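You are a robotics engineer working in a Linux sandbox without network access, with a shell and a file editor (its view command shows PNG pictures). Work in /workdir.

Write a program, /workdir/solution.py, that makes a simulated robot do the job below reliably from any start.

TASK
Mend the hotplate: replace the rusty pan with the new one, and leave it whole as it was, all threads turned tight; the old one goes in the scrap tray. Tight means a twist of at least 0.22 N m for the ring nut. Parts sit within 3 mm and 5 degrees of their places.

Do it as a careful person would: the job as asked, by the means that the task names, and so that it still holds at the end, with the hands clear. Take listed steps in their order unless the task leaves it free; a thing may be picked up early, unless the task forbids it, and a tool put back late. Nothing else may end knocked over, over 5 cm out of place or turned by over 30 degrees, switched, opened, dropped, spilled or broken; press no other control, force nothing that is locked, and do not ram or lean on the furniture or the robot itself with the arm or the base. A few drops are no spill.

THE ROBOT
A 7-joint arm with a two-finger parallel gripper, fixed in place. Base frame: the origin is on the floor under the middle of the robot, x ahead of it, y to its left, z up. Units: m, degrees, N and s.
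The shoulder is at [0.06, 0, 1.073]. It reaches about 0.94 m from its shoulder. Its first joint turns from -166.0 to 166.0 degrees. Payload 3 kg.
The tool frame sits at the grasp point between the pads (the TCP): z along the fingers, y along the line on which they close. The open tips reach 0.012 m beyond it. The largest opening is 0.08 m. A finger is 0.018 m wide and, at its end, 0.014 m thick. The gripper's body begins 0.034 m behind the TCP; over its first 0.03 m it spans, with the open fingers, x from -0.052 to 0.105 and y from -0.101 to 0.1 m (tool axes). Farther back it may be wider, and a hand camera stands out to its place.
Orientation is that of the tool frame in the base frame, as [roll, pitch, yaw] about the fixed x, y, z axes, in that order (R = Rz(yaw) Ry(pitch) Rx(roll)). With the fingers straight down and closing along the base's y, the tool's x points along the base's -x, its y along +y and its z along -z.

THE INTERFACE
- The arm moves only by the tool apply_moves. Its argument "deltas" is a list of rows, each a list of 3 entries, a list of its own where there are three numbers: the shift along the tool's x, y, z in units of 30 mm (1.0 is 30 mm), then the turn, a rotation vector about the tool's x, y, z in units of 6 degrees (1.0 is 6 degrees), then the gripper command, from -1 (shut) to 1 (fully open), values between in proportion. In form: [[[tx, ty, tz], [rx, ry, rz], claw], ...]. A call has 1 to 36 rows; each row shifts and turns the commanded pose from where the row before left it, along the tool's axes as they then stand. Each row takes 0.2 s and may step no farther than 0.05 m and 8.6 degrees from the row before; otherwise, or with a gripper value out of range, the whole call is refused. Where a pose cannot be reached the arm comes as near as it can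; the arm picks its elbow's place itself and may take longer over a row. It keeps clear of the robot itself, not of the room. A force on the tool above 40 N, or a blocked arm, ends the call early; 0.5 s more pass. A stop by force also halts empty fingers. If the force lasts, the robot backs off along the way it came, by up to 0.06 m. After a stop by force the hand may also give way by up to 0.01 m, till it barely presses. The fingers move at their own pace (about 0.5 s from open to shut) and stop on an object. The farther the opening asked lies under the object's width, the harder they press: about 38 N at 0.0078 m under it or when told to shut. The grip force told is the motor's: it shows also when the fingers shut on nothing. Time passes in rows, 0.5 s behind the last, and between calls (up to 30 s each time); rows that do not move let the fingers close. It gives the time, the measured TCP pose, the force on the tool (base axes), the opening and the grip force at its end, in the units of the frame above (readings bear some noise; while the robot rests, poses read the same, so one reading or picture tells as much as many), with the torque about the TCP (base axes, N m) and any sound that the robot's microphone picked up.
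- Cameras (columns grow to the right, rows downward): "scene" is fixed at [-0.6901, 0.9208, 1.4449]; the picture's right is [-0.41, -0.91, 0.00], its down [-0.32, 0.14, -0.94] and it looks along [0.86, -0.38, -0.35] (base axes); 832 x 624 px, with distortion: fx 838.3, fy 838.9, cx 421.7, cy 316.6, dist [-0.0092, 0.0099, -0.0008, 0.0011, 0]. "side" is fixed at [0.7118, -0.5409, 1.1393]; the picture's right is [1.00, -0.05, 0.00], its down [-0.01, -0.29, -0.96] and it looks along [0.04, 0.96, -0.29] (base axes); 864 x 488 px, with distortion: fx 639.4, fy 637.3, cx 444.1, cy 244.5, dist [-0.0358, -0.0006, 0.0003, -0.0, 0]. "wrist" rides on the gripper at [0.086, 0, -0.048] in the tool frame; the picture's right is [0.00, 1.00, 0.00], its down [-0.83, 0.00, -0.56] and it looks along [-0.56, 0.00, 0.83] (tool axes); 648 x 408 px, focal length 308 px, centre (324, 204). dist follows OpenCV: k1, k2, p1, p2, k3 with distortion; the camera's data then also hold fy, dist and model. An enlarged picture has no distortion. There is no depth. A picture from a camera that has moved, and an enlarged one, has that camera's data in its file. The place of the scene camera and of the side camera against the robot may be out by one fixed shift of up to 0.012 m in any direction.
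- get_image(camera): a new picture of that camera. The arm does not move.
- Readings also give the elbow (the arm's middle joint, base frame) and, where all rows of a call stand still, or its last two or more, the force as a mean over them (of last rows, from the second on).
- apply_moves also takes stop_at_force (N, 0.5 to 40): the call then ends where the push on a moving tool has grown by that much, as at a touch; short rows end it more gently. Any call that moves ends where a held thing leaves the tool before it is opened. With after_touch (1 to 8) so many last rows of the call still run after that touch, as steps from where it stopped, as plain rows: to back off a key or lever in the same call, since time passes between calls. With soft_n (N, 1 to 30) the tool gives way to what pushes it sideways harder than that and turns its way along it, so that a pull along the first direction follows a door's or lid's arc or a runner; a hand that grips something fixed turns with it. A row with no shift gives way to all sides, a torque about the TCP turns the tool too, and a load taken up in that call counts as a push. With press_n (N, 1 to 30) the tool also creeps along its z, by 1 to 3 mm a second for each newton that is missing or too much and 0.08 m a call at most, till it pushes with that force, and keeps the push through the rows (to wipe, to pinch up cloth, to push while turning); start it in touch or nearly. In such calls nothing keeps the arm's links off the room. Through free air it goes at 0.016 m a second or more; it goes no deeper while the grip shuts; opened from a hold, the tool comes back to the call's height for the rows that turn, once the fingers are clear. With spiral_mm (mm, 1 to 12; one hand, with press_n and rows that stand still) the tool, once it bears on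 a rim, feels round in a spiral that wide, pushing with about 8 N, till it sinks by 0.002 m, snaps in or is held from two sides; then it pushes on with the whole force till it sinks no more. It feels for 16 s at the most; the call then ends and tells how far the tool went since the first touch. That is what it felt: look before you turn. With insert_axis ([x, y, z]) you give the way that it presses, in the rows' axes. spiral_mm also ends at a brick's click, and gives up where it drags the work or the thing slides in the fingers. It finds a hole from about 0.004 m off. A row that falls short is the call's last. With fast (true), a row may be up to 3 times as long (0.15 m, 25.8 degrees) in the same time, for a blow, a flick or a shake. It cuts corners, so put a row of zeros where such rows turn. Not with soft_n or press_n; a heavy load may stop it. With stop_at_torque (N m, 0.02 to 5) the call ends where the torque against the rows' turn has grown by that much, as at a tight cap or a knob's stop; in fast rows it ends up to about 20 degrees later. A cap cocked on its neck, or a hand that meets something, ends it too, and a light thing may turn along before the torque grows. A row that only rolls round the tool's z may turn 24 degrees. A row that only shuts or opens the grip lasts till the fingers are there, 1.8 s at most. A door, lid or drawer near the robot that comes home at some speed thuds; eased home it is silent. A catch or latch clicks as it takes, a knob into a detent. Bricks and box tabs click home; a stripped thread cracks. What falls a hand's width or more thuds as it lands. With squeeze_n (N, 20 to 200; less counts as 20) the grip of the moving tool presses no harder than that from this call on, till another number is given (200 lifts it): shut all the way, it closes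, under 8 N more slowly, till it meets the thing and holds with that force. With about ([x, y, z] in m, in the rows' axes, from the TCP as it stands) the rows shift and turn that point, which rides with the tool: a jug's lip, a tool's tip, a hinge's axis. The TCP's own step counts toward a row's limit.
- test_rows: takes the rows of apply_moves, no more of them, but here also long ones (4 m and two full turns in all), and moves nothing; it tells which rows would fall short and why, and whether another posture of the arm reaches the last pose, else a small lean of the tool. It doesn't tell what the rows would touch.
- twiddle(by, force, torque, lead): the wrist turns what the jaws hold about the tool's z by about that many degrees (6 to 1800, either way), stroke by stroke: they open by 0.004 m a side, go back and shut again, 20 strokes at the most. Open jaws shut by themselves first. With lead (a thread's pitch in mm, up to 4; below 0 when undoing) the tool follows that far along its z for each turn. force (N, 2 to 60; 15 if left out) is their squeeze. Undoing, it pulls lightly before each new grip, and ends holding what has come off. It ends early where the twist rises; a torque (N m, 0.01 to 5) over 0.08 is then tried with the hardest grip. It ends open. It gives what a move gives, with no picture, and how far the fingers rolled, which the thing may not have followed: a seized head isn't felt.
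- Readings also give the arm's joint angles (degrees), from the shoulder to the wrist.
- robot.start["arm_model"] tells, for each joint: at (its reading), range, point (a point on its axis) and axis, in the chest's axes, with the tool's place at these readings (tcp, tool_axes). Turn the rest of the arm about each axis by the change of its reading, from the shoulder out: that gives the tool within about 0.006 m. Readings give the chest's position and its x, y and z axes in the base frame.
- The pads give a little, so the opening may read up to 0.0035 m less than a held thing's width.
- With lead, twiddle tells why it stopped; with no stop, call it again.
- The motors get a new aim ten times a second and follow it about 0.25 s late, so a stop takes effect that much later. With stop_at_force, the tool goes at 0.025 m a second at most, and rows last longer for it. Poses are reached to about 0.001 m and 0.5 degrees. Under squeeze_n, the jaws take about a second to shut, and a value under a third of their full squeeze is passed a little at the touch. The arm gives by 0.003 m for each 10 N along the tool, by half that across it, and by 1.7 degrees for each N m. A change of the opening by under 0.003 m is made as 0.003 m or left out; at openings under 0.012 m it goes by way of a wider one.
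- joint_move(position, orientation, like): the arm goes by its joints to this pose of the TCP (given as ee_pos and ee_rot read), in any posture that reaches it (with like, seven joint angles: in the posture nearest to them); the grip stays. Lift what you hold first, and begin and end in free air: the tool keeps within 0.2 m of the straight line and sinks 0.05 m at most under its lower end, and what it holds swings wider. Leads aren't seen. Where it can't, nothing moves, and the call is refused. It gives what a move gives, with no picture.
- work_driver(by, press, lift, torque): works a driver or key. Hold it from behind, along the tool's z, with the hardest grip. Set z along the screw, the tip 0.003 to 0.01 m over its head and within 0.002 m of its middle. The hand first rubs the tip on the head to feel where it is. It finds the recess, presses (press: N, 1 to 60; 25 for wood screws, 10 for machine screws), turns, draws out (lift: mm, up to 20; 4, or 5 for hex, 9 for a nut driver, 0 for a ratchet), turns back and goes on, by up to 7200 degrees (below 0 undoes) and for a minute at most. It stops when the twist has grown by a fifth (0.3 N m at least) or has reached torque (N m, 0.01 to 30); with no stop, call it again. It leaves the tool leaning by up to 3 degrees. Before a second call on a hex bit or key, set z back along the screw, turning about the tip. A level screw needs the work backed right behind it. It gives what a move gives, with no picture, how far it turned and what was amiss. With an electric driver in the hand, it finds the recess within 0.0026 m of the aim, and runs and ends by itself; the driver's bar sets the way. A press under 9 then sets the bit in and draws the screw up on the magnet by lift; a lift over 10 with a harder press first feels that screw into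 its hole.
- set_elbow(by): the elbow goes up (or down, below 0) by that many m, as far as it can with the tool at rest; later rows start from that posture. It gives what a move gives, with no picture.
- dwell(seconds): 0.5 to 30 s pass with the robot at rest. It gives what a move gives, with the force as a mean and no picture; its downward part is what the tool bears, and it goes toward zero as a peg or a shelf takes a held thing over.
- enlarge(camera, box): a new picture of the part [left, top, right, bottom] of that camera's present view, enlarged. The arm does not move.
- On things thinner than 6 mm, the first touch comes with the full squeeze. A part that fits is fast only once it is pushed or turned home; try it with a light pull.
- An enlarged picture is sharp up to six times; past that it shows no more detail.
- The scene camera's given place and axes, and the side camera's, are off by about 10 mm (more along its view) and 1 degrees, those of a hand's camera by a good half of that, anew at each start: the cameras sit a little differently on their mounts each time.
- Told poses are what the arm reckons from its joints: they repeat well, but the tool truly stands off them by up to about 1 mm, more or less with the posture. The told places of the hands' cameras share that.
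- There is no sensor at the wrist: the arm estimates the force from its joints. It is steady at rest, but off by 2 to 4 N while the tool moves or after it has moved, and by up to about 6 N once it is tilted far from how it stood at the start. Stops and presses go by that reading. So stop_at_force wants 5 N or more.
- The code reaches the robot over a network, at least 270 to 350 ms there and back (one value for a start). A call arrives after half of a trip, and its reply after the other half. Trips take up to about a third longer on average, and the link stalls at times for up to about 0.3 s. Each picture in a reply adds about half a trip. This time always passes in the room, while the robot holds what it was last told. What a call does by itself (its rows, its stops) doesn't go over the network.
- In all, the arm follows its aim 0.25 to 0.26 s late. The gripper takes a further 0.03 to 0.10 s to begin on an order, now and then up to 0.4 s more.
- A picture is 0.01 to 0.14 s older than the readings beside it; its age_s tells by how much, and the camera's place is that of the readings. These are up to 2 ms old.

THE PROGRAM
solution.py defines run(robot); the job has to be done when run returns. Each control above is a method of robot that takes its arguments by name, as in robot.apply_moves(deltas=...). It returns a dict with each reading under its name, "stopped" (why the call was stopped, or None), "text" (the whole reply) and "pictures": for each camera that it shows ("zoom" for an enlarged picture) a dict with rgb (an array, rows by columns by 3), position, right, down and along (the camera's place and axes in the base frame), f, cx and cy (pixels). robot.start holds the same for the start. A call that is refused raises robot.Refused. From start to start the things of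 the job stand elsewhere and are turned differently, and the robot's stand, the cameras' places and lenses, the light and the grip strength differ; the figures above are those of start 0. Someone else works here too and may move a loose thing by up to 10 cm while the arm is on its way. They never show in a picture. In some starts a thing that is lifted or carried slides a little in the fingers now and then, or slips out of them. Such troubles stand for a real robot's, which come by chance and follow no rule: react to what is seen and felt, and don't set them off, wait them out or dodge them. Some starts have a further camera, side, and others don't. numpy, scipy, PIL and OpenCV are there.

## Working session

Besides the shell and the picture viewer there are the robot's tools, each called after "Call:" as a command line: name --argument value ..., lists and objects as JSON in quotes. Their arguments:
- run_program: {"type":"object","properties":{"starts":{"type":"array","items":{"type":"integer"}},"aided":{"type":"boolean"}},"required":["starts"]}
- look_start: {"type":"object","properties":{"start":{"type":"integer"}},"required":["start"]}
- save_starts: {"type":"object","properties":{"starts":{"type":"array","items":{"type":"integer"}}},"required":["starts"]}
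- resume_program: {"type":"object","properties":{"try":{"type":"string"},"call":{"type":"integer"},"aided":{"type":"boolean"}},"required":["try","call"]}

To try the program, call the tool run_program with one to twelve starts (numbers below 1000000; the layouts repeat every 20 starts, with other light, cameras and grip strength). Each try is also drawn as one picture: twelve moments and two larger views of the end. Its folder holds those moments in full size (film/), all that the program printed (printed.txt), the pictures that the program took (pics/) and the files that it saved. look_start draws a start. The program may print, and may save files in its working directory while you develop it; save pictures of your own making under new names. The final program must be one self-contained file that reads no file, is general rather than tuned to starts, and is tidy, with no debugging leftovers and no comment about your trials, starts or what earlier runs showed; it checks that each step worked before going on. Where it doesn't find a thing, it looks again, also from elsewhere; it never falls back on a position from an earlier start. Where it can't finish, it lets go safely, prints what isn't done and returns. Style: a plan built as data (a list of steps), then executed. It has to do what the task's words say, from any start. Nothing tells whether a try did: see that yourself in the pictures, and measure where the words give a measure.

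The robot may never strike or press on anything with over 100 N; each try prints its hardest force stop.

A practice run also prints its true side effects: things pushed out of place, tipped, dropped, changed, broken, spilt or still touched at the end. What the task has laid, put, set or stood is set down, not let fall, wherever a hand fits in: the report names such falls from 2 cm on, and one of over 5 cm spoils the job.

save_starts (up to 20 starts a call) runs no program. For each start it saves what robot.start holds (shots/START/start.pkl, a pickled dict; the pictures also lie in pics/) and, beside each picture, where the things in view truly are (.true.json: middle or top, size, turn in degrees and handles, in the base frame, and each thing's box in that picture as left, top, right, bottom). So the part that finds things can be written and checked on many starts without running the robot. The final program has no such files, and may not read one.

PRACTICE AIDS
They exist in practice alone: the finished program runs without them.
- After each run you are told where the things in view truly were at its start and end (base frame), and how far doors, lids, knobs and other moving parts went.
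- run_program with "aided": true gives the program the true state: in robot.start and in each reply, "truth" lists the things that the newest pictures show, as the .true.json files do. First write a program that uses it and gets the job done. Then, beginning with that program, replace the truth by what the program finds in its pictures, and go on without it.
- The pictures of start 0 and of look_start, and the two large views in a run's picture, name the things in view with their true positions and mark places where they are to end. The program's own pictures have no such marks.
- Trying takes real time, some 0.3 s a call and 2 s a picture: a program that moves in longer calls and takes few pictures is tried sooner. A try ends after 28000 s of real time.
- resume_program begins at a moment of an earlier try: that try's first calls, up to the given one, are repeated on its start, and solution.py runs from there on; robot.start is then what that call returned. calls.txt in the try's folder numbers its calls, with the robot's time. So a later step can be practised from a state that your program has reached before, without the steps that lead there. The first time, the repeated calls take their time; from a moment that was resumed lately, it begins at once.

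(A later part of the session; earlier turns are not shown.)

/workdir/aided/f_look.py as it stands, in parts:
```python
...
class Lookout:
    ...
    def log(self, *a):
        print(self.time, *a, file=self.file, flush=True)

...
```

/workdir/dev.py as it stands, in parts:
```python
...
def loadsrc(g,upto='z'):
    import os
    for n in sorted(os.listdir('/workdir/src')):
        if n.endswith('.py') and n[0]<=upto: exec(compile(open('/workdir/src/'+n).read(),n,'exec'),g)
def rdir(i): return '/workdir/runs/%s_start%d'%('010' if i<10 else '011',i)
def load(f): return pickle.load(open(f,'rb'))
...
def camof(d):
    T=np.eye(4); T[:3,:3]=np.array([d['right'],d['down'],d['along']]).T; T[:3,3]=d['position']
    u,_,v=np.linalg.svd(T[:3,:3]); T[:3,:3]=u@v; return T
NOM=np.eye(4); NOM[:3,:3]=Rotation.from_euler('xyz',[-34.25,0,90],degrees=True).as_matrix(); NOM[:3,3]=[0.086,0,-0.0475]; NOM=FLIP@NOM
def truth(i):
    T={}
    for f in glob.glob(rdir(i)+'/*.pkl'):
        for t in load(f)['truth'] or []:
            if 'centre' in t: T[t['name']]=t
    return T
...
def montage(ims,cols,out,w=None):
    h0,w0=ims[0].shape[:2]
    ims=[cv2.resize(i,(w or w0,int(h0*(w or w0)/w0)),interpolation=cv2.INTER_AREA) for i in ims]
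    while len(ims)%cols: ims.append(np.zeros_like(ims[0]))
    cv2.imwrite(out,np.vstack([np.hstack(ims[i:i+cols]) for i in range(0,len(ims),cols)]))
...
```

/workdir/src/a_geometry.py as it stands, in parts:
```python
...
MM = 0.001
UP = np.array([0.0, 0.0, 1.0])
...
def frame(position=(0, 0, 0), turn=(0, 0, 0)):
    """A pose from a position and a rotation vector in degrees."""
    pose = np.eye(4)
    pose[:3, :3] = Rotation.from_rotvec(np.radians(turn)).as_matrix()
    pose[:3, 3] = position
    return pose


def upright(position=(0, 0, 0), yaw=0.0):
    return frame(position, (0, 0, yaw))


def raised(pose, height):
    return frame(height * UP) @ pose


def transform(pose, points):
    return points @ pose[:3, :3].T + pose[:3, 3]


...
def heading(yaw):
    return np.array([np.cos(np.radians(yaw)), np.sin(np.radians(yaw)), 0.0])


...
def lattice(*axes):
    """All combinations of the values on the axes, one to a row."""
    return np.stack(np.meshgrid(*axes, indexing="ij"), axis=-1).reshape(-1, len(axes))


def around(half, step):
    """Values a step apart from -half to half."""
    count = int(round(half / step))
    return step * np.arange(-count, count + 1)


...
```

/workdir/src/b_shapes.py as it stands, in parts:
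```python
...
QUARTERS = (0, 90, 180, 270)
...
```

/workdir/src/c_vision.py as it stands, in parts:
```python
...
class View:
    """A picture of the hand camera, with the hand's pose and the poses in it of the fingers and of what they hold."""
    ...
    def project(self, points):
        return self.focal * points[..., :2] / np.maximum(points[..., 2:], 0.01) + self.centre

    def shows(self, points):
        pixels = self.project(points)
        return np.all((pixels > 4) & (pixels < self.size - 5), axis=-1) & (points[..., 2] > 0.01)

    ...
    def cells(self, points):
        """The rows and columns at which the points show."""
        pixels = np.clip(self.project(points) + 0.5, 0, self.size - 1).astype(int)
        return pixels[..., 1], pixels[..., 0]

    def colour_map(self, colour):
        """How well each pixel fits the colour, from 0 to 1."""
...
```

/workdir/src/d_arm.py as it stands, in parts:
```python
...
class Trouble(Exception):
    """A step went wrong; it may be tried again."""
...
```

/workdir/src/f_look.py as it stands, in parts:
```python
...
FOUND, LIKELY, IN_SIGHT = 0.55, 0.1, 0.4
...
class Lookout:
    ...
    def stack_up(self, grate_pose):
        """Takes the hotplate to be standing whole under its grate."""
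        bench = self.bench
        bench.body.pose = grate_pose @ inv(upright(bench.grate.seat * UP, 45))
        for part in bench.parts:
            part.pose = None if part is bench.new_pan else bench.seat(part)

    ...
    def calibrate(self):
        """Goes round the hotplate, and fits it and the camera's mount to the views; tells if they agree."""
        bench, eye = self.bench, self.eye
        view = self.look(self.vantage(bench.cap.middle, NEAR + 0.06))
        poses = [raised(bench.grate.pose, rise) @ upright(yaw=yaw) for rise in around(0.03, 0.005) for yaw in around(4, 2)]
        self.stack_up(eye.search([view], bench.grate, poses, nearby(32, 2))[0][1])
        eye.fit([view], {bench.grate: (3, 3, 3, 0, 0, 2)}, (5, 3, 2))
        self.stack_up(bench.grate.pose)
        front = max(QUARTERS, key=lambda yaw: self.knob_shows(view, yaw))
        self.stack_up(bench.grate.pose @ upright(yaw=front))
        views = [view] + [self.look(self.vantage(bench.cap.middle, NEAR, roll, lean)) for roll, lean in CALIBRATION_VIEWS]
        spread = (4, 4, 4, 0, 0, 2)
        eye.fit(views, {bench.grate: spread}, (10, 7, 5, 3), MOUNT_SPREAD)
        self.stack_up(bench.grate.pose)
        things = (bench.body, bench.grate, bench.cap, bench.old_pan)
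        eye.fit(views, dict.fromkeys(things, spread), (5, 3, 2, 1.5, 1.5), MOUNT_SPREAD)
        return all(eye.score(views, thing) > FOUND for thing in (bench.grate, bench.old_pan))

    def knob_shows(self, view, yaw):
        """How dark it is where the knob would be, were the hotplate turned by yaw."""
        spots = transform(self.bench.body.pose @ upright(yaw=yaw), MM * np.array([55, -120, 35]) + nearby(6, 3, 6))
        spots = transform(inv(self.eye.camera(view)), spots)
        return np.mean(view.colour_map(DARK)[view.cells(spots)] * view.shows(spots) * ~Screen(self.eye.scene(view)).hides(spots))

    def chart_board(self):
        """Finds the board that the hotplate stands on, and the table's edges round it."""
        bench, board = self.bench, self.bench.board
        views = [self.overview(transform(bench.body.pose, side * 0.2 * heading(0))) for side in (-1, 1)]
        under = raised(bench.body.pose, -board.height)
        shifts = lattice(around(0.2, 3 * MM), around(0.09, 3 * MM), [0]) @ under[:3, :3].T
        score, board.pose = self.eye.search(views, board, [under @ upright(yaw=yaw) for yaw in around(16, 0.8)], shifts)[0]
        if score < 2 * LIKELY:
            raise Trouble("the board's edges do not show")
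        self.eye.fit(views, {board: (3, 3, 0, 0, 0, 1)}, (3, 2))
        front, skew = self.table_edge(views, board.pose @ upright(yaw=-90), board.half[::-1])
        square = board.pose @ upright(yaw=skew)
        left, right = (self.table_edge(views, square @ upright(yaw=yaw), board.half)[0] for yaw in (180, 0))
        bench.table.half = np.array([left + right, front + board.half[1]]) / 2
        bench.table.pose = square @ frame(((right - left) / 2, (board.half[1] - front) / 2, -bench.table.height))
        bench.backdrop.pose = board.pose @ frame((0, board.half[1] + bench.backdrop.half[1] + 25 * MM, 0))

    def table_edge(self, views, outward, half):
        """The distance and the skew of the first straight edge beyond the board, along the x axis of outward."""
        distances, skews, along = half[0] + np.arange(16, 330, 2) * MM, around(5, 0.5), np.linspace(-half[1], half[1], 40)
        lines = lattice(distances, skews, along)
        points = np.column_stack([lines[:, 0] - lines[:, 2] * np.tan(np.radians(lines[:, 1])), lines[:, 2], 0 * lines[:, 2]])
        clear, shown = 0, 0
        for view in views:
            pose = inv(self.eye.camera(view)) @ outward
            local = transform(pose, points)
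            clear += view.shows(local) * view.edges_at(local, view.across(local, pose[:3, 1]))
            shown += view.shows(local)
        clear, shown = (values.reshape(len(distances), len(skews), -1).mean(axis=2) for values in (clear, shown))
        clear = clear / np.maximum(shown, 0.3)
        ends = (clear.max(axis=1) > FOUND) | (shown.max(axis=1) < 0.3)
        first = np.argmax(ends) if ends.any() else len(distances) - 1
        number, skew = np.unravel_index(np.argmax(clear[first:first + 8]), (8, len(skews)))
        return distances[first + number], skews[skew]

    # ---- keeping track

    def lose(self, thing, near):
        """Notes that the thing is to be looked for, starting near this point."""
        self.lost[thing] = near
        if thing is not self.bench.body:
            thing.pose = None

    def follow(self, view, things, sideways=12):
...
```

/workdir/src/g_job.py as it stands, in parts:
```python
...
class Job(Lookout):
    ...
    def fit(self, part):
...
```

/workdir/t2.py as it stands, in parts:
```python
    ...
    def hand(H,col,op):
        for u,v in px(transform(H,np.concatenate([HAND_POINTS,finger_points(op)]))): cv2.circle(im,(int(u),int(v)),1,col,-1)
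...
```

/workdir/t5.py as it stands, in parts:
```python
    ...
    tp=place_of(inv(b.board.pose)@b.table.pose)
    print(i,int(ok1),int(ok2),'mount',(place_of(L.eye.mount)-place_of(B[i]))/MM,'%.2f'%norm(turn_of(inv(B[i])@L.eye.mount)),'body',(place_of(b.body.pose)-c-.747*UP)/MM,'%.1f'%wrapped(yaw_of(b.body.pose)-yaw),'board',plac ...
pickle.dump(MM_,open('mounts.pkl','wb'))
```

View /tmp/a.png

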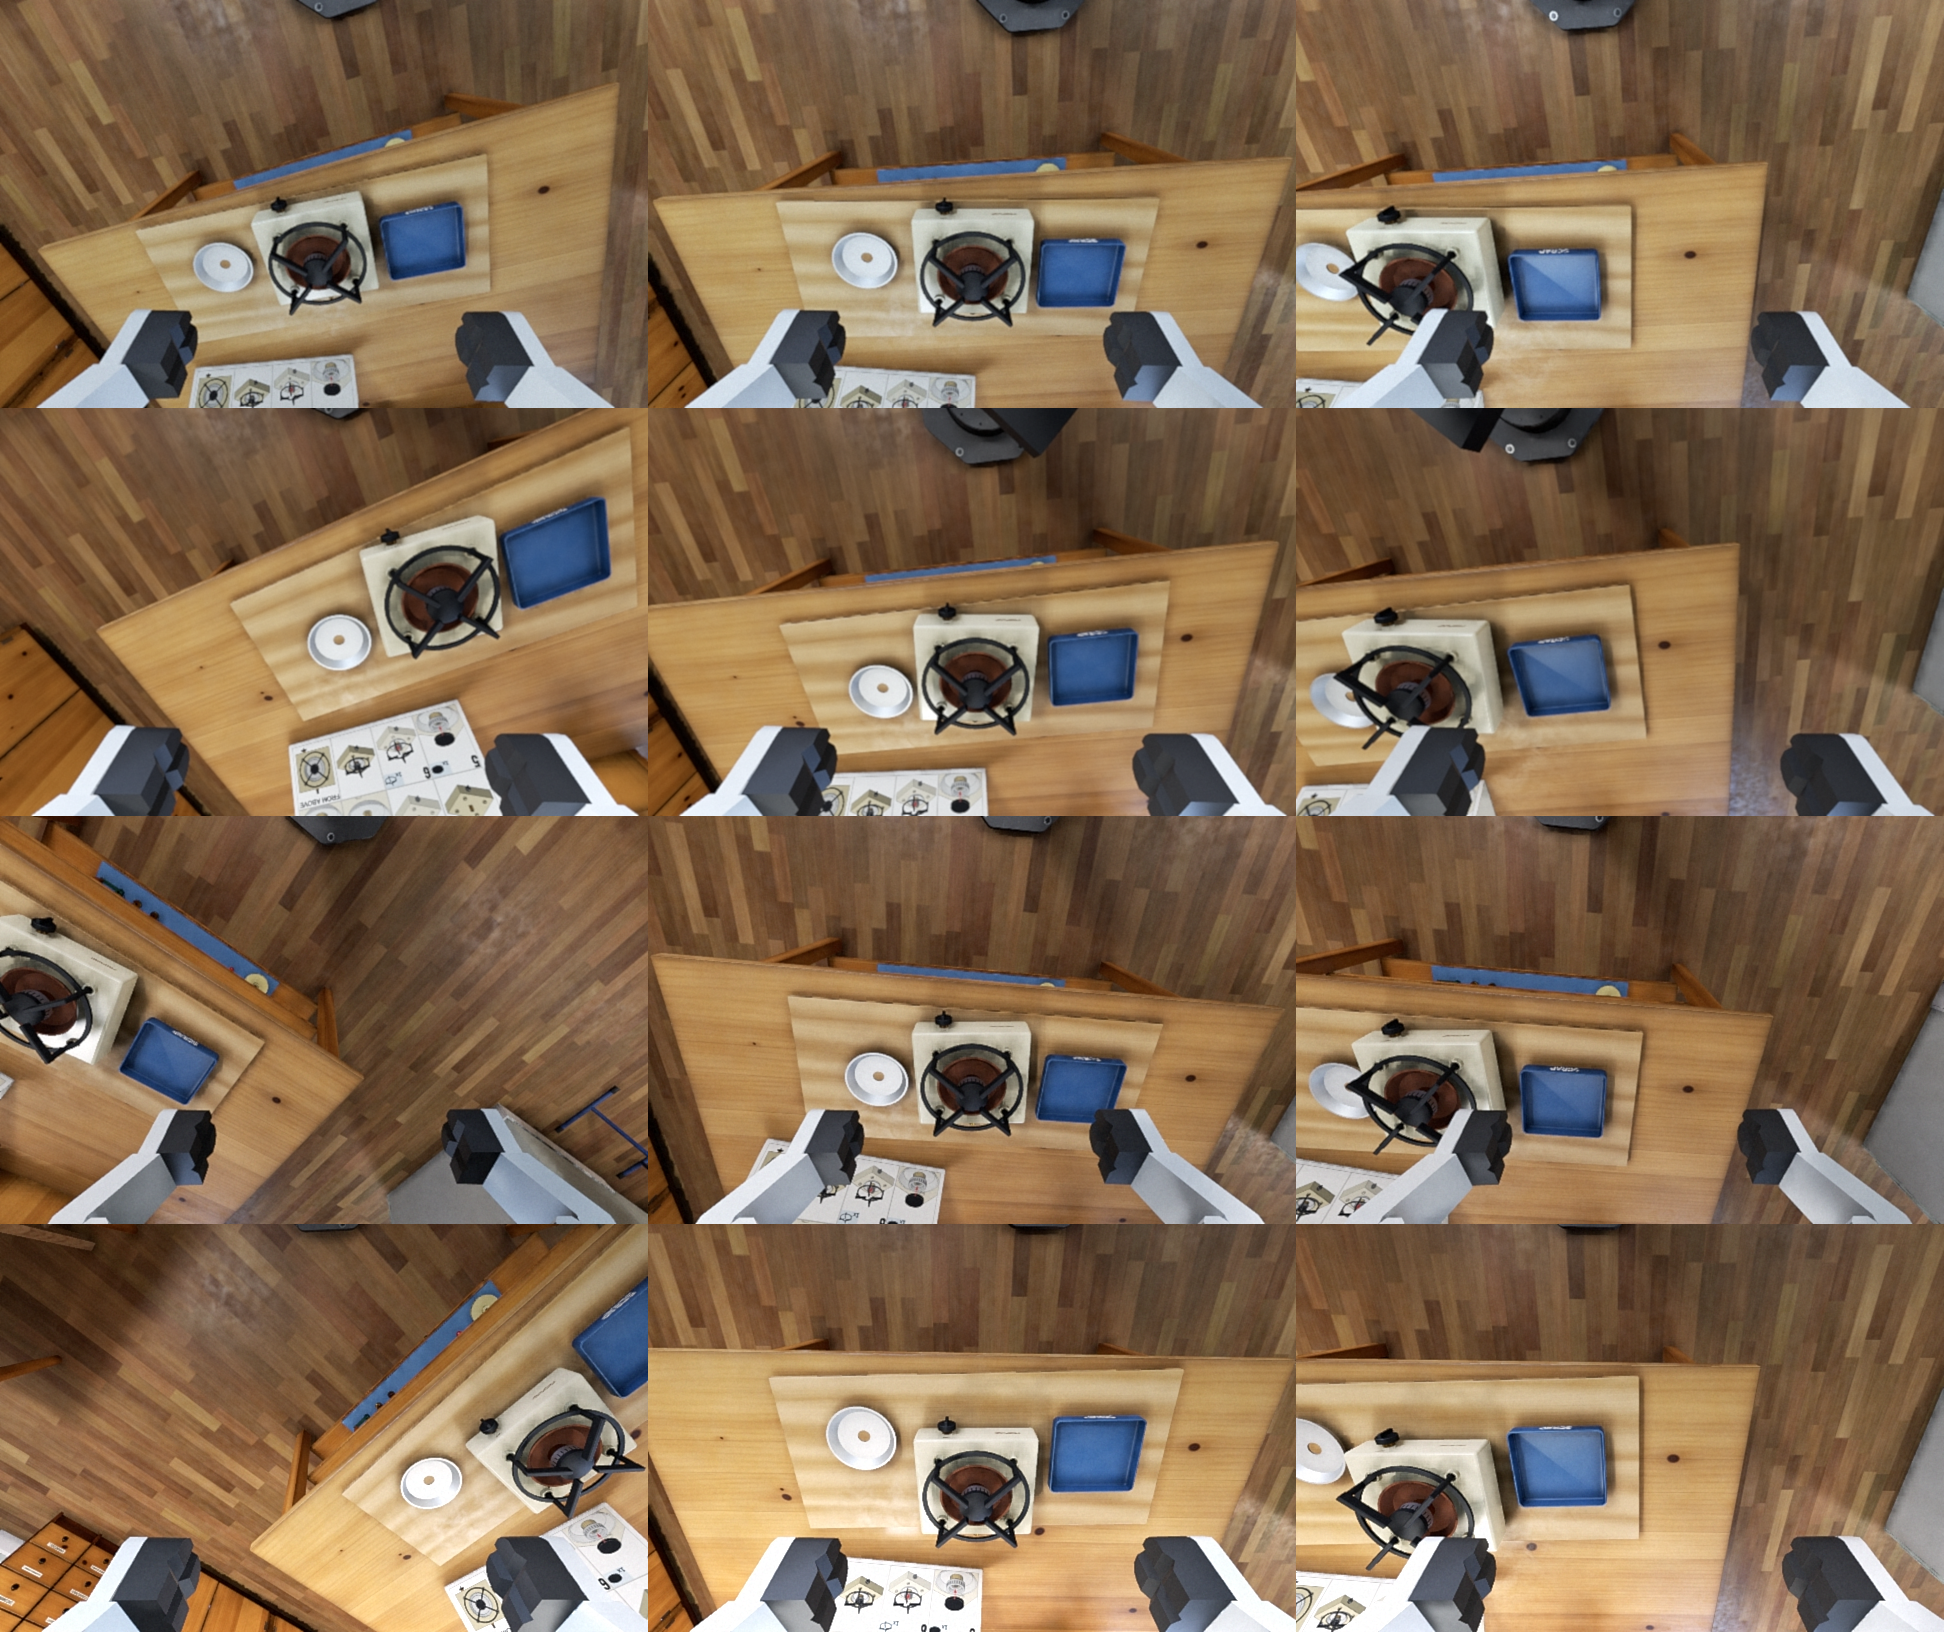

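```bash
cd /workdir; cat > t7.py <<'E'
from dev import *
loadsrc(globals(),'f')
np.set_printoptions(precision=2,suppress=True,linewidth=200)
M=load('mounts.pkl')
ims=[]
for i in range(20):
    T=truth(i); tb=T['maple pastry board']; B=upright((*tb['centre'][:2],.747),tb['yaw'])
    d=load(rdir(i)+'/o1.pkl'); v=View(d,camof(d)@inv(NOM),d['gap']); cam=v.hand@M[i]
    im=np.log(cv2.GaussianBlur(v.image,(0,0),1)+10)
    out=[]
    for name,p,n,l in (('F',(0,-.165,0),(0,-1,0),.34),('B',(0,.165,0),(0,1,0),.34),('L',(-.36,0,0),(-1,0,0),.15),('R',(.36,0,0),(1,0,0),.15)):
        n=np.array(n); t=np.cross(n,UP); pts=np.array(p)+np.linspace(-l,l,40)[:,None]*t
        a=im[v.cells(transform(inv(cam)@B,pts-.008*n))]; b=im[v.cells(transform(inv(cam)@B,pts+.012*n))]
        f=lambda x: np.column_stack([x[:,1]-x[:,0],x[:,2]-x[:,1],x[:,0]])
        out.append(np.median(f(a)-f(b),axis=0))
        if name=='L': out+= [np.median(f(a),axis=0),np.median(f(b),axis=0)]
    print(i,*out)
    if i in (0,3,9,17,12,18):
        p=(im[...,1]-im[...,0]); ims.append(cv2.applyColorMap(np.uint8(np.clip((p+0.4)/0.4,0,1)*255),cv2.COLORMAP_JET))
montage(ims,3,'/tmp/a.png')
E
python t7.py
```

```text
0 [0.12 0.17 0.26] [ 0.03  0.06 -0.01] [0.07 0.1  0.04] [-0.1  -0.24  5.22] [-0.19 -0.39  5.19] [0.06 0.12 0.04]
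1 [0.15 0.21 0.22] [0.04 0.08 0.03] [0.09 0.17 0.06] [-0.12 -0.35  5.34] [-0.21 -0.52  5.29] [0.07 0.18 0.06]
2 [0.13 0.13 0.23] [0.08 0.12 0.06] [0.08 0.14 0.05] [-0.19 -0.31  5.21] [-0.28 -0.48  5.17] [0.09 0.15 0.07]
3 [0.13 0.15 0.2 ] [0.09 0.13 0.11] [0.08 0.11 0.04] [-0.17 -0.3   5.25] [-0.25 -0.44  5.21] [0.07 0.11 0.06]
4 [0.12 0.13 0.16] [0.06 0.11 0.01] [0.09 0.13 0.06] [-0.18 -0.34  5.19] [-0.26 -0.48  5.13] [0.09 0.15 0.06]
5 [0.1  0.15 0.24] [0.07 0.1  0.06] [0.09 0.13 0.08] [-0.15 -0.27  5.2 ] [-0.24 -0.41  5.12] [0.08 0.13 0.06]
6 [0.1  0.13 0.26] [0.06 0.1  0.04] [0.06 0.12 0.08] [-0.12 -0.27  5.21] [-0.21 -0.42  5.18] [0.09 0.14 0.08]
7 [0.12 0.15 0.19] [ 0.05  0.09 -0.01] [0.07 0.11 0.05] [-0.13 -0.27  5.38] [-0.21 -0.41  5.34] [0.07 0.13 0.04]
8 [0.11 0.14 0.27] [0.1  0.13 0.12] [0.08 0.12 0.05] [-0.24 -0.35  5.33] [-0.33 -0.49  5.3 ] [0.08 0.12 0.04]
9 [0.09 0.12 0.22] [0.09 0.11 0.06] [0.05 0.07 0.04] [-0.16 -0.29  5.2 ] [-0.27 -0.43  5.19] [0.11 0.14 0.11]
10 [0.1  0.14 0.2 ] [0.05 0.09 0.01] [0.07 0.12 0.04] [-0.15 -0.35  5.14] [-0.25 -0.52  5.11] [0.09 0.16 0.07]
11 [0.11 0.14 0.25] [0.07 0.11 0.04] [0.06 0.11 0.03] [-0.16 -0.3   5.27] [-0.23 -0.44  5.25] [0.09 0.15 0.07]
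12 [0.11 0.15 0.21] [0.09 0.11 0.12] [0.08 0.13 0.07] [-0.15 -0.27  5.24] [-0.24 -0.44  5.21] [0.09 0.14 0.07]
13 [0.14 0.19 0.26] [0.08 0.09 0.06] [0.06 0.12 0.02] [-0.15 -0.29  5.28] [-0.22 -0.43  5.26] [0.09 0.17 0.08]
14 [0.11 0.13 0.2 ] [0.06 0.12 0.07] [0.08 0.13 0.06] [-0.15 -0.31  5.35] [-0.24 -0.45  5.27] [0.09 0.14 0.08]
15 [0.11 0.14 0.12] [0.05 0.04 0.09] [0.09 0.15 0.05] [-0.14 -0.32  5.35] [-0.22 -0.47  5.3 ] [0.09 0.17 0.07]
16 [0.15 0.17 0.25] [0.04 0.07 0.01] [0.07 0.12 0.02] [-0.16 -0.29  5.21] [-0.23 -0.42  5.18] [0.1  0.15 0.07]
17 [0.14 0.21 0.24] [0.05 0.1  0.02] [0.07 0.15 0.05] [-0.14 -0.28  5.37] [-0.22 -0.44  5.32] [0.07 0.16 0.05]
18 [0.11 0.15 0.21] [0.09 0.13 0.07] [0.1  0.14 0.07] [-0.17 -0.33  5.19] [-0.27 -0.48  5.11] [0.09 0.13 0.08]
19 [0.11 0.15 0.26] [0.05 0.09 0.01] [0.07 0.1  0.06] [-0.18 -0.35  5.13] [-0.28 -0.51  5.08] [0.09 0.14 0.06]
```

View /tmp/a.png

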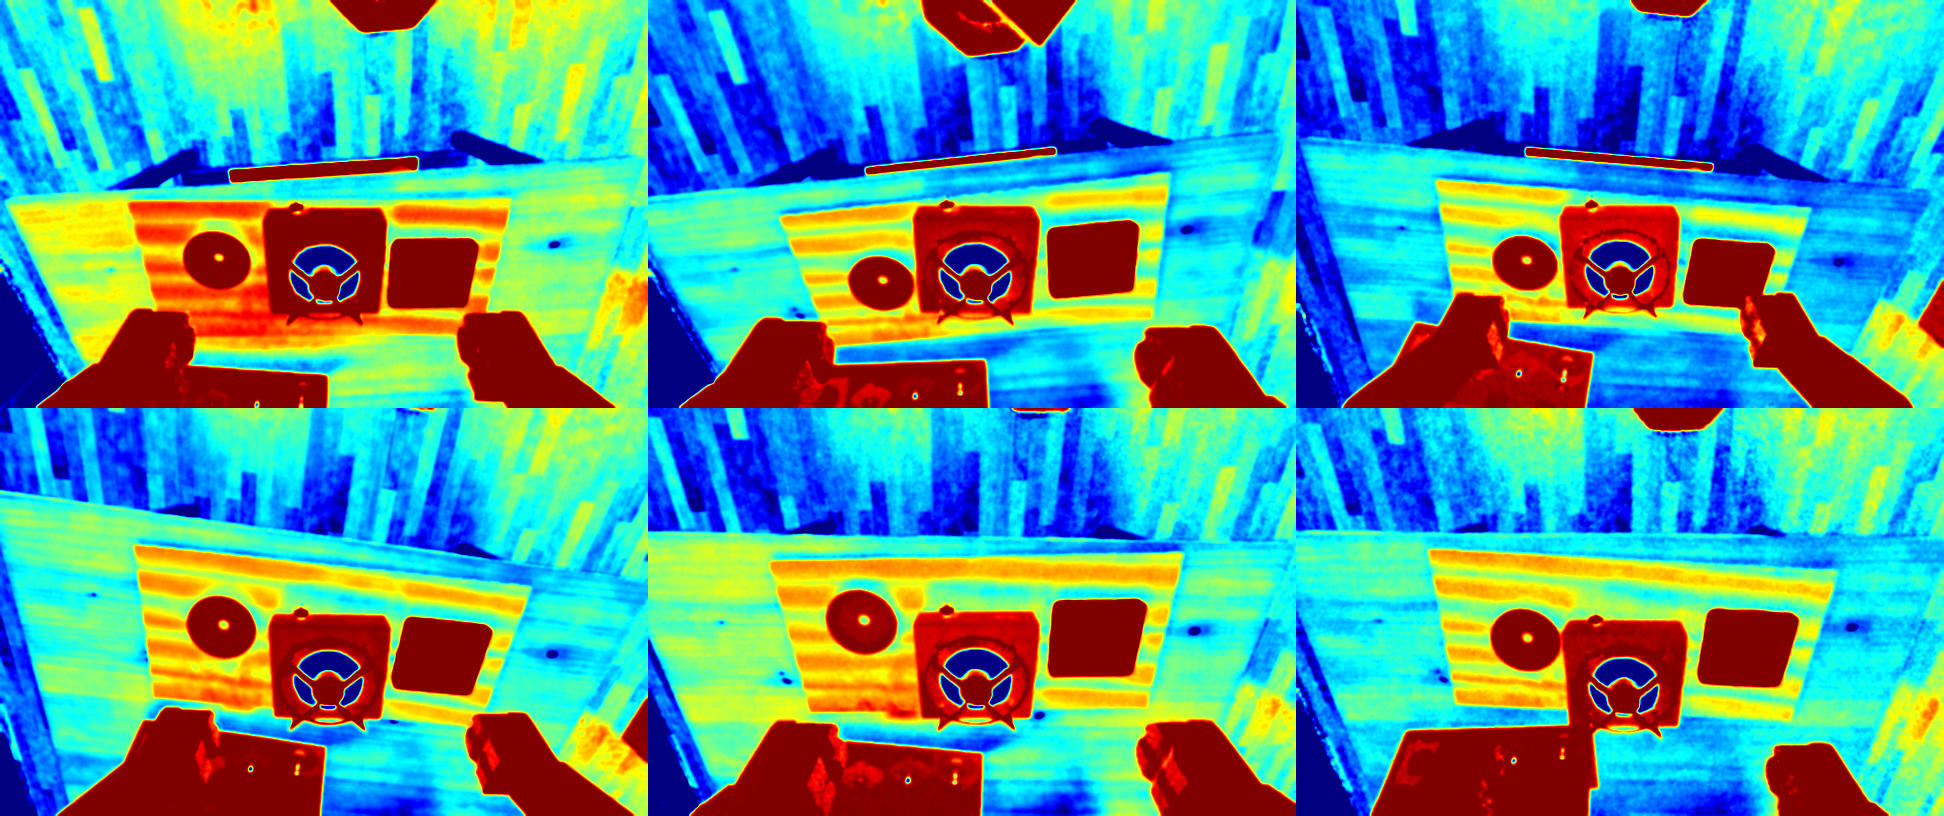

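```bash
cd /workdir; python - <<'E'
p='src/f_look.py'; s=open(p).read()
old=s[s.index("        under = raised(bench.body.pose, -board.height)"):s.index("        self.eye.fit(views, {board: (3, 3, 0, 0, 0, 1)}, (3, 2))")]
new='''        under = raised(bench.body.pose, -board.height)
        shifts = lattice(around(0.2, 5 * MM), around(0.09, 5 * MM), [0]) @ under[:3, :3].T
        poses = [under @ upright(yaw=yaw) for yaw in around(16, 1)]
        scores = np.array([np.mean([self.paler_within(view, pose, shifts) for view in views], axis=0) for pose in poses])
        if scores.max() < 2 * LIKELY:
            raise Trouble("the board's edges do not show")
        turn, shift = np.unravel_index(np.argmax(scores), scores.shape)
        board.pose = frame(shifts[shift]) @ poses[turn]
        self.dbg = scores.max()
'''
s=s.replace(old,new)
s=s.replace('''    def table_edge(self''','''    def paler_within(self, view, pose, shifts):
        """How clearly the wood is paler inside the board's outline than outside, were it at the pose moved by each shift."""
        board, camera = self.bench.board, self.eye.camera(view)
        rim = board.shape.points[board.shape.crease][::5]
        outward = np.cross(board.shape.tangents[board.shape.crease][::5], UP)
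        inner, outer = (view.cells(transform(inv(camera) @ pose, rim + side * 7 * MM * outward) + (shifts @ camera[:3, :3])[:, None])
                        for side in (-1, 1))
        red, _, blue = np.log(view.image + 10).transpose(2, 0, 1)
        wood, pale = view.colour_map(WOOD), blue - red
        alike = wood[inner] * wood[outer] * (abs(red[inner] - red[outer]) < 0.35)
        return np.mean(alike * np.clip((pale[inner] - pale[outer]) / 0.2, -1, 1), axis=1)

    def table_edge(self''')
s=s.replace('''        front = max(QUARTERS, key=lambda yaw: self.knob_shows(view, yaw))
        self.stack_up(bench.grate.pose @ upright(yaw=front))
''','')
s=s.replace('''        self.stack_up(bench.grate.pose)
        things = (bench.body''','''        self.stack_up(bench.grate.pose)
        self.kn = [sum(self.knob_shows(view, yaw) for view in views) for yaw in QUARTERS]
        front = max(QUARTERS, key=lambda yaw: sum(self.knob_shows(view, yaw) for view in views))
        self.stack_up(bench.grate.pose @ upright(yaw=front))
        things = (bench.body''')
open(p,'w').write(s)
p='t5.py'; s=open(p).read()
s=s.replace("np.diff([t,t1,t2,t3]))","np.diff([t,t1,t2,t3]),'%.2f'%L.dbg,np.array(L.kn))")
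open(p,'w').write(s)
E
export OMP_NUM_THREADS=1 OPENBLAS_NUM_THREADS=1; (python t5.py 0 1 2 3 4 5 6 7 8 9 > /tmp/o1 2>&1 &  python t5.py 10 11 12 13 14 15 16 17 18 19 > /tmp/o2 2>&1; wait); cat /tmp/o1 /tmp/o2 | cut -d' ' -f1-3,8-
```

```text
0 1 1 0.17 body [-0.7 -1.5 -0.6] 0.2 board [-0.3 -2.5] -0.1 table [-599.  593. -195.] -43.1 [3.1 1.8 1.7] 0.62 [0.  0.  0.1 1.9]
1 1 1  -0.1] 0.08 body [-1.5 -1.4 -0.6] 0.0 board [ 0.7 -1.4] -0.3 table [-578.  614. -195.] -44.8 [3.1 1.8 1.9] 0.67 [2.1 0.  0.  0.3]
2 1 1   0. ] 0.04 body [ 1.9 -0.1  0.1] -0.1 board [1.5 0.5] -0.1 table [-580.  612. -195.] -45.1 [3.5 1.8 1.9] 0.61 [1.8 0.  0.  0.5]
3 1 1 -9.1] 0.97 body [-0.   0.8 -0.8] 0.4 board [ 1.5 -6.6] -0.4 table [-539.  655. -194.] -49.4 [3.3 1.9 1.9] 0.68 [0.2 0.  0.6 1.6]
4 1 1 0.2  0.1] 0.06 body [0.5 1.7 0.1] 0.0 board [0.6 1. ] 0.1 table [-494.  644. -195.] -43.9 [3.2 1.9 1.9] 0.62 [2.  0.  0.  0.4]
5 1 1 0.3] 0.11 body [-1.2  0.8  0.3] -0.0 board [-1.5 -6.7] 0.1 table [-508.  684. -192.] -44.9 [3.1 1.8 1.9] 0.63 [0.  0.  0.2 2. ]
6 1 1  0.2] 0.05 body [ 1.  -1.1 -0. ] -0.5 board [ 1.4 -2.8] -0.2 table [-576.  616. -194.] -44.7 [3.5 1.9 2.1] 0.59 [2.  0.  0.  0.3]
7 1 1 ] 0.08 body [ 0.3  0.6 -0.4] -0.5 board [ 0.9 -1.6] 0.2 table [-602.  590. -195.] -45.3 [3.5 1.8 1.9] 0.62 [2.2 0.  0.  0. ]
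8 1 1  0.1] 0.08 body [ 0.8 -1.1 -0.3] -0.1 board [-5.  -5.5] -0.4 table [-588.  376. -197.] -46.4 [3.2 1.7 1.8] 0.51 [0.  0.  0.1 1.5]
9 1 1 0.  -0.5] 0.08 body [ 0.1  1.2 -1. ] 0.3 board [-0.6 -5.9] 0.5 table [-593.  603. -185.] -39.5 [3.1 1.7 1.8] 0.63 [2.1 0.  0.  0. ]
10 1 1  0.2 -0. ] 0.11 body [ 1.6 -0.  -0.5] -0.2 board [1.5 0.6] -0.2 table [-513.  685. -184.] -39.2 [3.1 1.8 1.7] 0.61 [2.1 0.  0.  0. ]
11 1 1  3.1] 1.04 body [ 1.1 -2.7  0. ] -0.2 board [ 4.  -0.8] 0.2 table [-548.  648. -184.] -50.8 [2.9 1.7 1.7] 0.69 [0.  0.  0.4 2. ]
12 1 1 0. ] 0.03 body [ 0.1  1.5 -0.3] -0.0 board [ 0.1 -3.4] 0.3 table [-588.  612. -180.] -39.2 [3.  1.7 1.7] 0.65 [2.1 0.  0.  0.8]
13 1 1  1.5] 0.70 body [-0.7 -1.7 -0.6] 0.0 board [ 2.3 -2.8] -0.0 table [-599.  597. -189.] -48.0 [2.9 1.7 1.9] 0.72 [1.8 0.  0.  0.1]
14 1 1  2. ] 0.40 body [ 0.3  0.5 -0.2] 0.0 board [-3.5 -6. ] 0.0 table [-589.  377. -199.] -45.0 [3.3 1.8 1.9] 0.63 [0.  0.  0.2 1.8]
15 1 1  2.8] 0.96 body [ 1.9  0.5 -0.5] -0.2 board [ 0.1 -2.7] -0.4 table [-554.  640. -194.] -43.4 [3.1 1.8 2. ] 0.66 [2.1 0.  0.  0. ]
16 1 1 2.  -0.3] 0.83 body [ 0.6 -1.  -0.2] 0.3 board [ 3.  -2.4] -0.5 table [-588.  606. -195.] -45.0 [3.7 1.9 2. ] 0.64 [1.8 0.  0.  0.5]
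17 1 1 1.08 body [ 0.5 -1.1 -0.5] 0.2 board [ 2.3 -1.6] -0.1 table [-551.  639. -197.] -45.1 [3.6 1.9 2.1] 0.66 [1.7 0.  0.  0.7]
18 1 1 2.6] 0.80 body [-1.4  0.8  0.6] 0.1 board [-1.  -1.4] 0.2 table [-561.  637. -183.] -51.3 [3.4 1.9 1.9] 0.66 [2.2 0.  0.  0.1]
19 1 1 0.4  3.2] 0.91 body [-0.5 -1.8  0.2] -0.4 board [ 2.2 -8.4] -0.4 table [-472.  688. -172.] -39.4 [3.4 1.8 2. ] 0.56 [2.1 0.  0.  0.1]
```

```bash
cd /workdir; python - <<'E'
p='src/f_look.py'; s=open(p).read()
old=s[s.index("        under = raised(bench.body.pose, -board.height)"):s.index("        front, skew = self.table_edge")]
new='''        pose = raised(bench.body.pose, -board.height)
        for scale in (1, 0.2):
            shifts = scale * lattice(around(0.15, 6 * MM), around(0.09, 6 * MM), [0]) @ pose[:3, :3].T
            poses = [pose @ upright(yaw=scale * yaw) for yaw in around(16, 1)]
            scores = np.array([np.mean([self.paler_within(view, pose, shifts) for view in views], axis=0) for pose in poses])
            turn, shift = np.unravel_index(np.argmax(scores), scores.shape)
            pose = frame(shifts[shift]) @ poses[turn]
        if scores.max() < 2 * LIKELY:
            raise Trouble("the board's edges do not show")
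        board.pose = pose
        self.dbg = scores.max()
'''
s=s.replace(old,new)
s=s.replace("rim + side * 7 * MM * outward","rim + side * 5 * MM * outward")
old=s[s.index("    def table_edge(self"):s.index("    # ---- keeping track")]
new='''    def table_edge(self, views, outward, half):
        """The distance and the skew of the table's edge along the x axis of outward: there the wood ends, or else the view."""
        distances, skews, along = half[0] + np.arange(16, 330, 2) * MM, around(6, 0.5), np.linspace(-half[1], half[1], 40)
        lines = lattice(distances, skews, along)
        points = np.column_stack([lines[:, 0] - lines[:, 2] * np.tan(np.radians(lines[:, 1])), lines[:, 2], 0 * lines[:, 2]])
        step, shown = 0, 0
        for view in views:
            inner, outer = (transform(inv(self.eye.camera(view)) @ outward, points + side * 5 * MM * heading(0)) for side in (-1, 1))
            bright, wood = np.log(view.image[..., 1] + 10), view.colour_map(WOOD)[view.cells(inner)]
            step += view.shows(outer) * wood * np.clip((bright[view.cells(inner)] - bright[view.cells(outer)]) / 0.4, 0, 1)
            shown += view.shows(outer)
        step, shown = (values.reshape(len(distances), len(skews), -1).mean(axis=2) for values in (step, shown))
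        step = step / np.maximum(shown, 0.3)
        ends = (step.max(axis=1) > 0.4) | (shown.max(axis=1) < 0.3)
        first = np.argmax(ends) if ends.any() else len(distances) - 1
        number, skew = np.unravel_index(np.argmax(step[first:first + 20]), (20, len(skews)))
        self.dbg2 = getattr(self, 'dbg2', []) + [step[first + number, skew]]
        return distances[first + number], skews[skew]

'''
s=s.replace(old,new)
open(p,'w').write(s)
p='t5.py'; s=open(p).read()
s=s.replace("np.array(L.kn))","np.array(L.dbg2)*100)")
s=s.replace("pickle.dump(MM_,open('mounts.pkl','wb'))","""
import os
for i in MM_: pickle.dump(MM_[i],open('/workdir/mounts/%d.pkl'%i,'wb'))""")
open(p,'w').write(s)
E
mkdir -p mounts; export OMP_NUM_THREADS=1 OPENBLAS_NUM_THREADS=1; (python t5.py 0 1 2 3 4 5 6 7 8 9 > /tmp/o1 2>&1 &  python t5.py 10 11 12 13 14 15 16 17 18 19 > /tmp/o2 2>&1; wait); cat /tmp/o1 /tmp/o2 | sed 's/mount.*board/board/'
```

```text
0 1 1 board [-0.7 -4.8] -0.0 table [-597.  593. -205.] -44.5 [3.2 1.9 1.8] 0.62 [ 52.8  83.1 100. ]
1 1 1 board [-2.5 -4.3] 0.0 table [-572.  616. -193.] -44.5 [3.6 1.9 1.9] 0.67 [92.4 85.4 92.9]
2 1 1 board [-1.8 -0.8] 0.3 table [-576.  614. -195.] -44.7 [3.7 1.9 2. ] 0.59 [66.4 76.1 99.8]
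3 1 1 board [-1.8 -5.1] -0.4 table [-532.  656. -216.] -44.9 [3.5 1.8 1.8] 0.67 [ 74.8  87.5 100. ]
4 1 1 board [-2.2 -3.6] 0.0 table [-492.  638. -200.] -44.5 [2.9 1.8 1.8] 0.61 [95.8 89.9  2.9]
5 1 1 board [-5.1 -5.4] 0.2 table [-501.  685. -202.] -44.8 [3.1 1.8 1.8] 0.60 [ 56.   92.9 100. ]
6 1 1 board [ 0.4 -5. ] 0.1 table [-574.  616. -195.] -44.9 [3.3 1.8 1.8] 0.60 [54.2 70.9 99.3]
7 1 1 board [-0.8 -5.3] 0.1 table [-600.  590. -201.] -44.9 [3.2 1.7 1.7] 0.62 [62.  77.  99.3]
8 1 1 board [-2.3 -5.9] 0.1 table [-587.  601. -207.] -44.9 [3.2 1.9 1.8] 0.47 [56.7 63.7 79.6]
9 1 1 board [-2.6 -3.3] 0.1 table [-590.  602. -217.] -44.9 [3.2 1.8 1.8] 0.59 [56.5 72.  98.9]
10 1 1 board [-1.  -3.8] -0.4 table [-508.  666. -196.] -44.9 [3.2 1.9 1.8] 0.61 [51.9 77.3 58.3]
11 1 1 board [ 1.5 -6. ] 0.2 table [-541.  649. -202.] -44.8 [3.2 1.9 1.9] 0.67 [ 59.5  89.8 100. ]
12 1 1 board [-2.  -3.9] -0.4 table [-583.  607. -213.] -44.9 [3.2 1.9 1.8] 0.60 [92.6 81.5 99.6]
13 1 1 board [ 0.4 -5.6] -0.2 table [-594.  596. -199.] -44.7 [3.1 1.8 1.9] 0.69 [92.5 76.8 89.6]
14 1 1 board [-1.7 -4.3] 0.0 table [-589.  603. -201.] -45.0 [3.2 1.7 1.6] 0.58 [ 90.7  81.5 100. ]
15 1 1 board [-1.4 -1.6] 0.2 table [-550.  640. -205.] -44.3 [2.9 1.7 1.7] 0.68 [92.3 72.9 96.7]
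16 1 1 board [-0.5 -5.1] -0.3 table [-584.  612. -197.] -44.8 [3.4 1.7 1.7] 0.62 [ 94.6  81.8 100. ]
17 1 1 board [-1.3 -5.9] -0.2 table [-544.  640. -194.] -44.7 [3.3 1.7 1.7] 0.68 [ 95.4  81.7 100. ]
18 1 1 board [-2.  -3.9] 0.3 table [-551.  639. -203.] -44.7 [3.2 1.9 1.8] 0.57 [ 94.5  82.3 100. ]
19 1 1 board [-0.3 -6.7] -0.2 table [-468.  684. -217.] -45.2 [3.4 1.8 1.7] 0.51 [55.9 71.4  3.3]
```

```bash
cd /workdir; cat > t8.py <<'E'
from dev import *
loadsrc(globals(),'f')
ims=[]
for i in range(20):
    T=truth(i); tb=T['maple pastry board']; B=upright((*tb['centre'][:2],.735),tb['yaw']); M=load('mounts/%d.pkl'%i)
    d=load(rdir(i)+'/o1.pkl'); v=View(d,camof(d)@inv(NOM),d['gap']); cam=v.hand@M
    xs=np.arange(-.5,.5,.0025); ys=np.arange(.4,-.25,-.0025)
    P=np.stack([*np.meshgrid(xs,ys),np.zeros((len(ys),len(xs)))],-1)
    px=np.float32(v.project(transform(inv(cam)@B,P)))
    im=cv2.remap(d['rgb'][:,:,::-1].copy(),px,None,cv2.INTER_LINEAR)
    for y in (.165,.2,.25,.3): cv2.line(im,(0,int((.4-y)/.0025)),(400,int((.4-y)/.0025)),(0,255,0),1)
    cv2.putText(im,str(i),(5,250),0,.6,(0,255,255),2)
    ims.append(im)
montage(ims,5,'/tmp/a.png')
E
python t8.py; grep -h tighten runs/021_start1/*.txt | head -5; ls runs/021_start1 | grep -v '^v' | head -20
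```

```text
479.0 STEP tighten nut
540.3 tighten None 720.0
578.5 tighten the twist at the wrist rose to the torque asked for 390.0
calls.txt
film
film.png
log.txt
pics
printed.txt
solution.py
```

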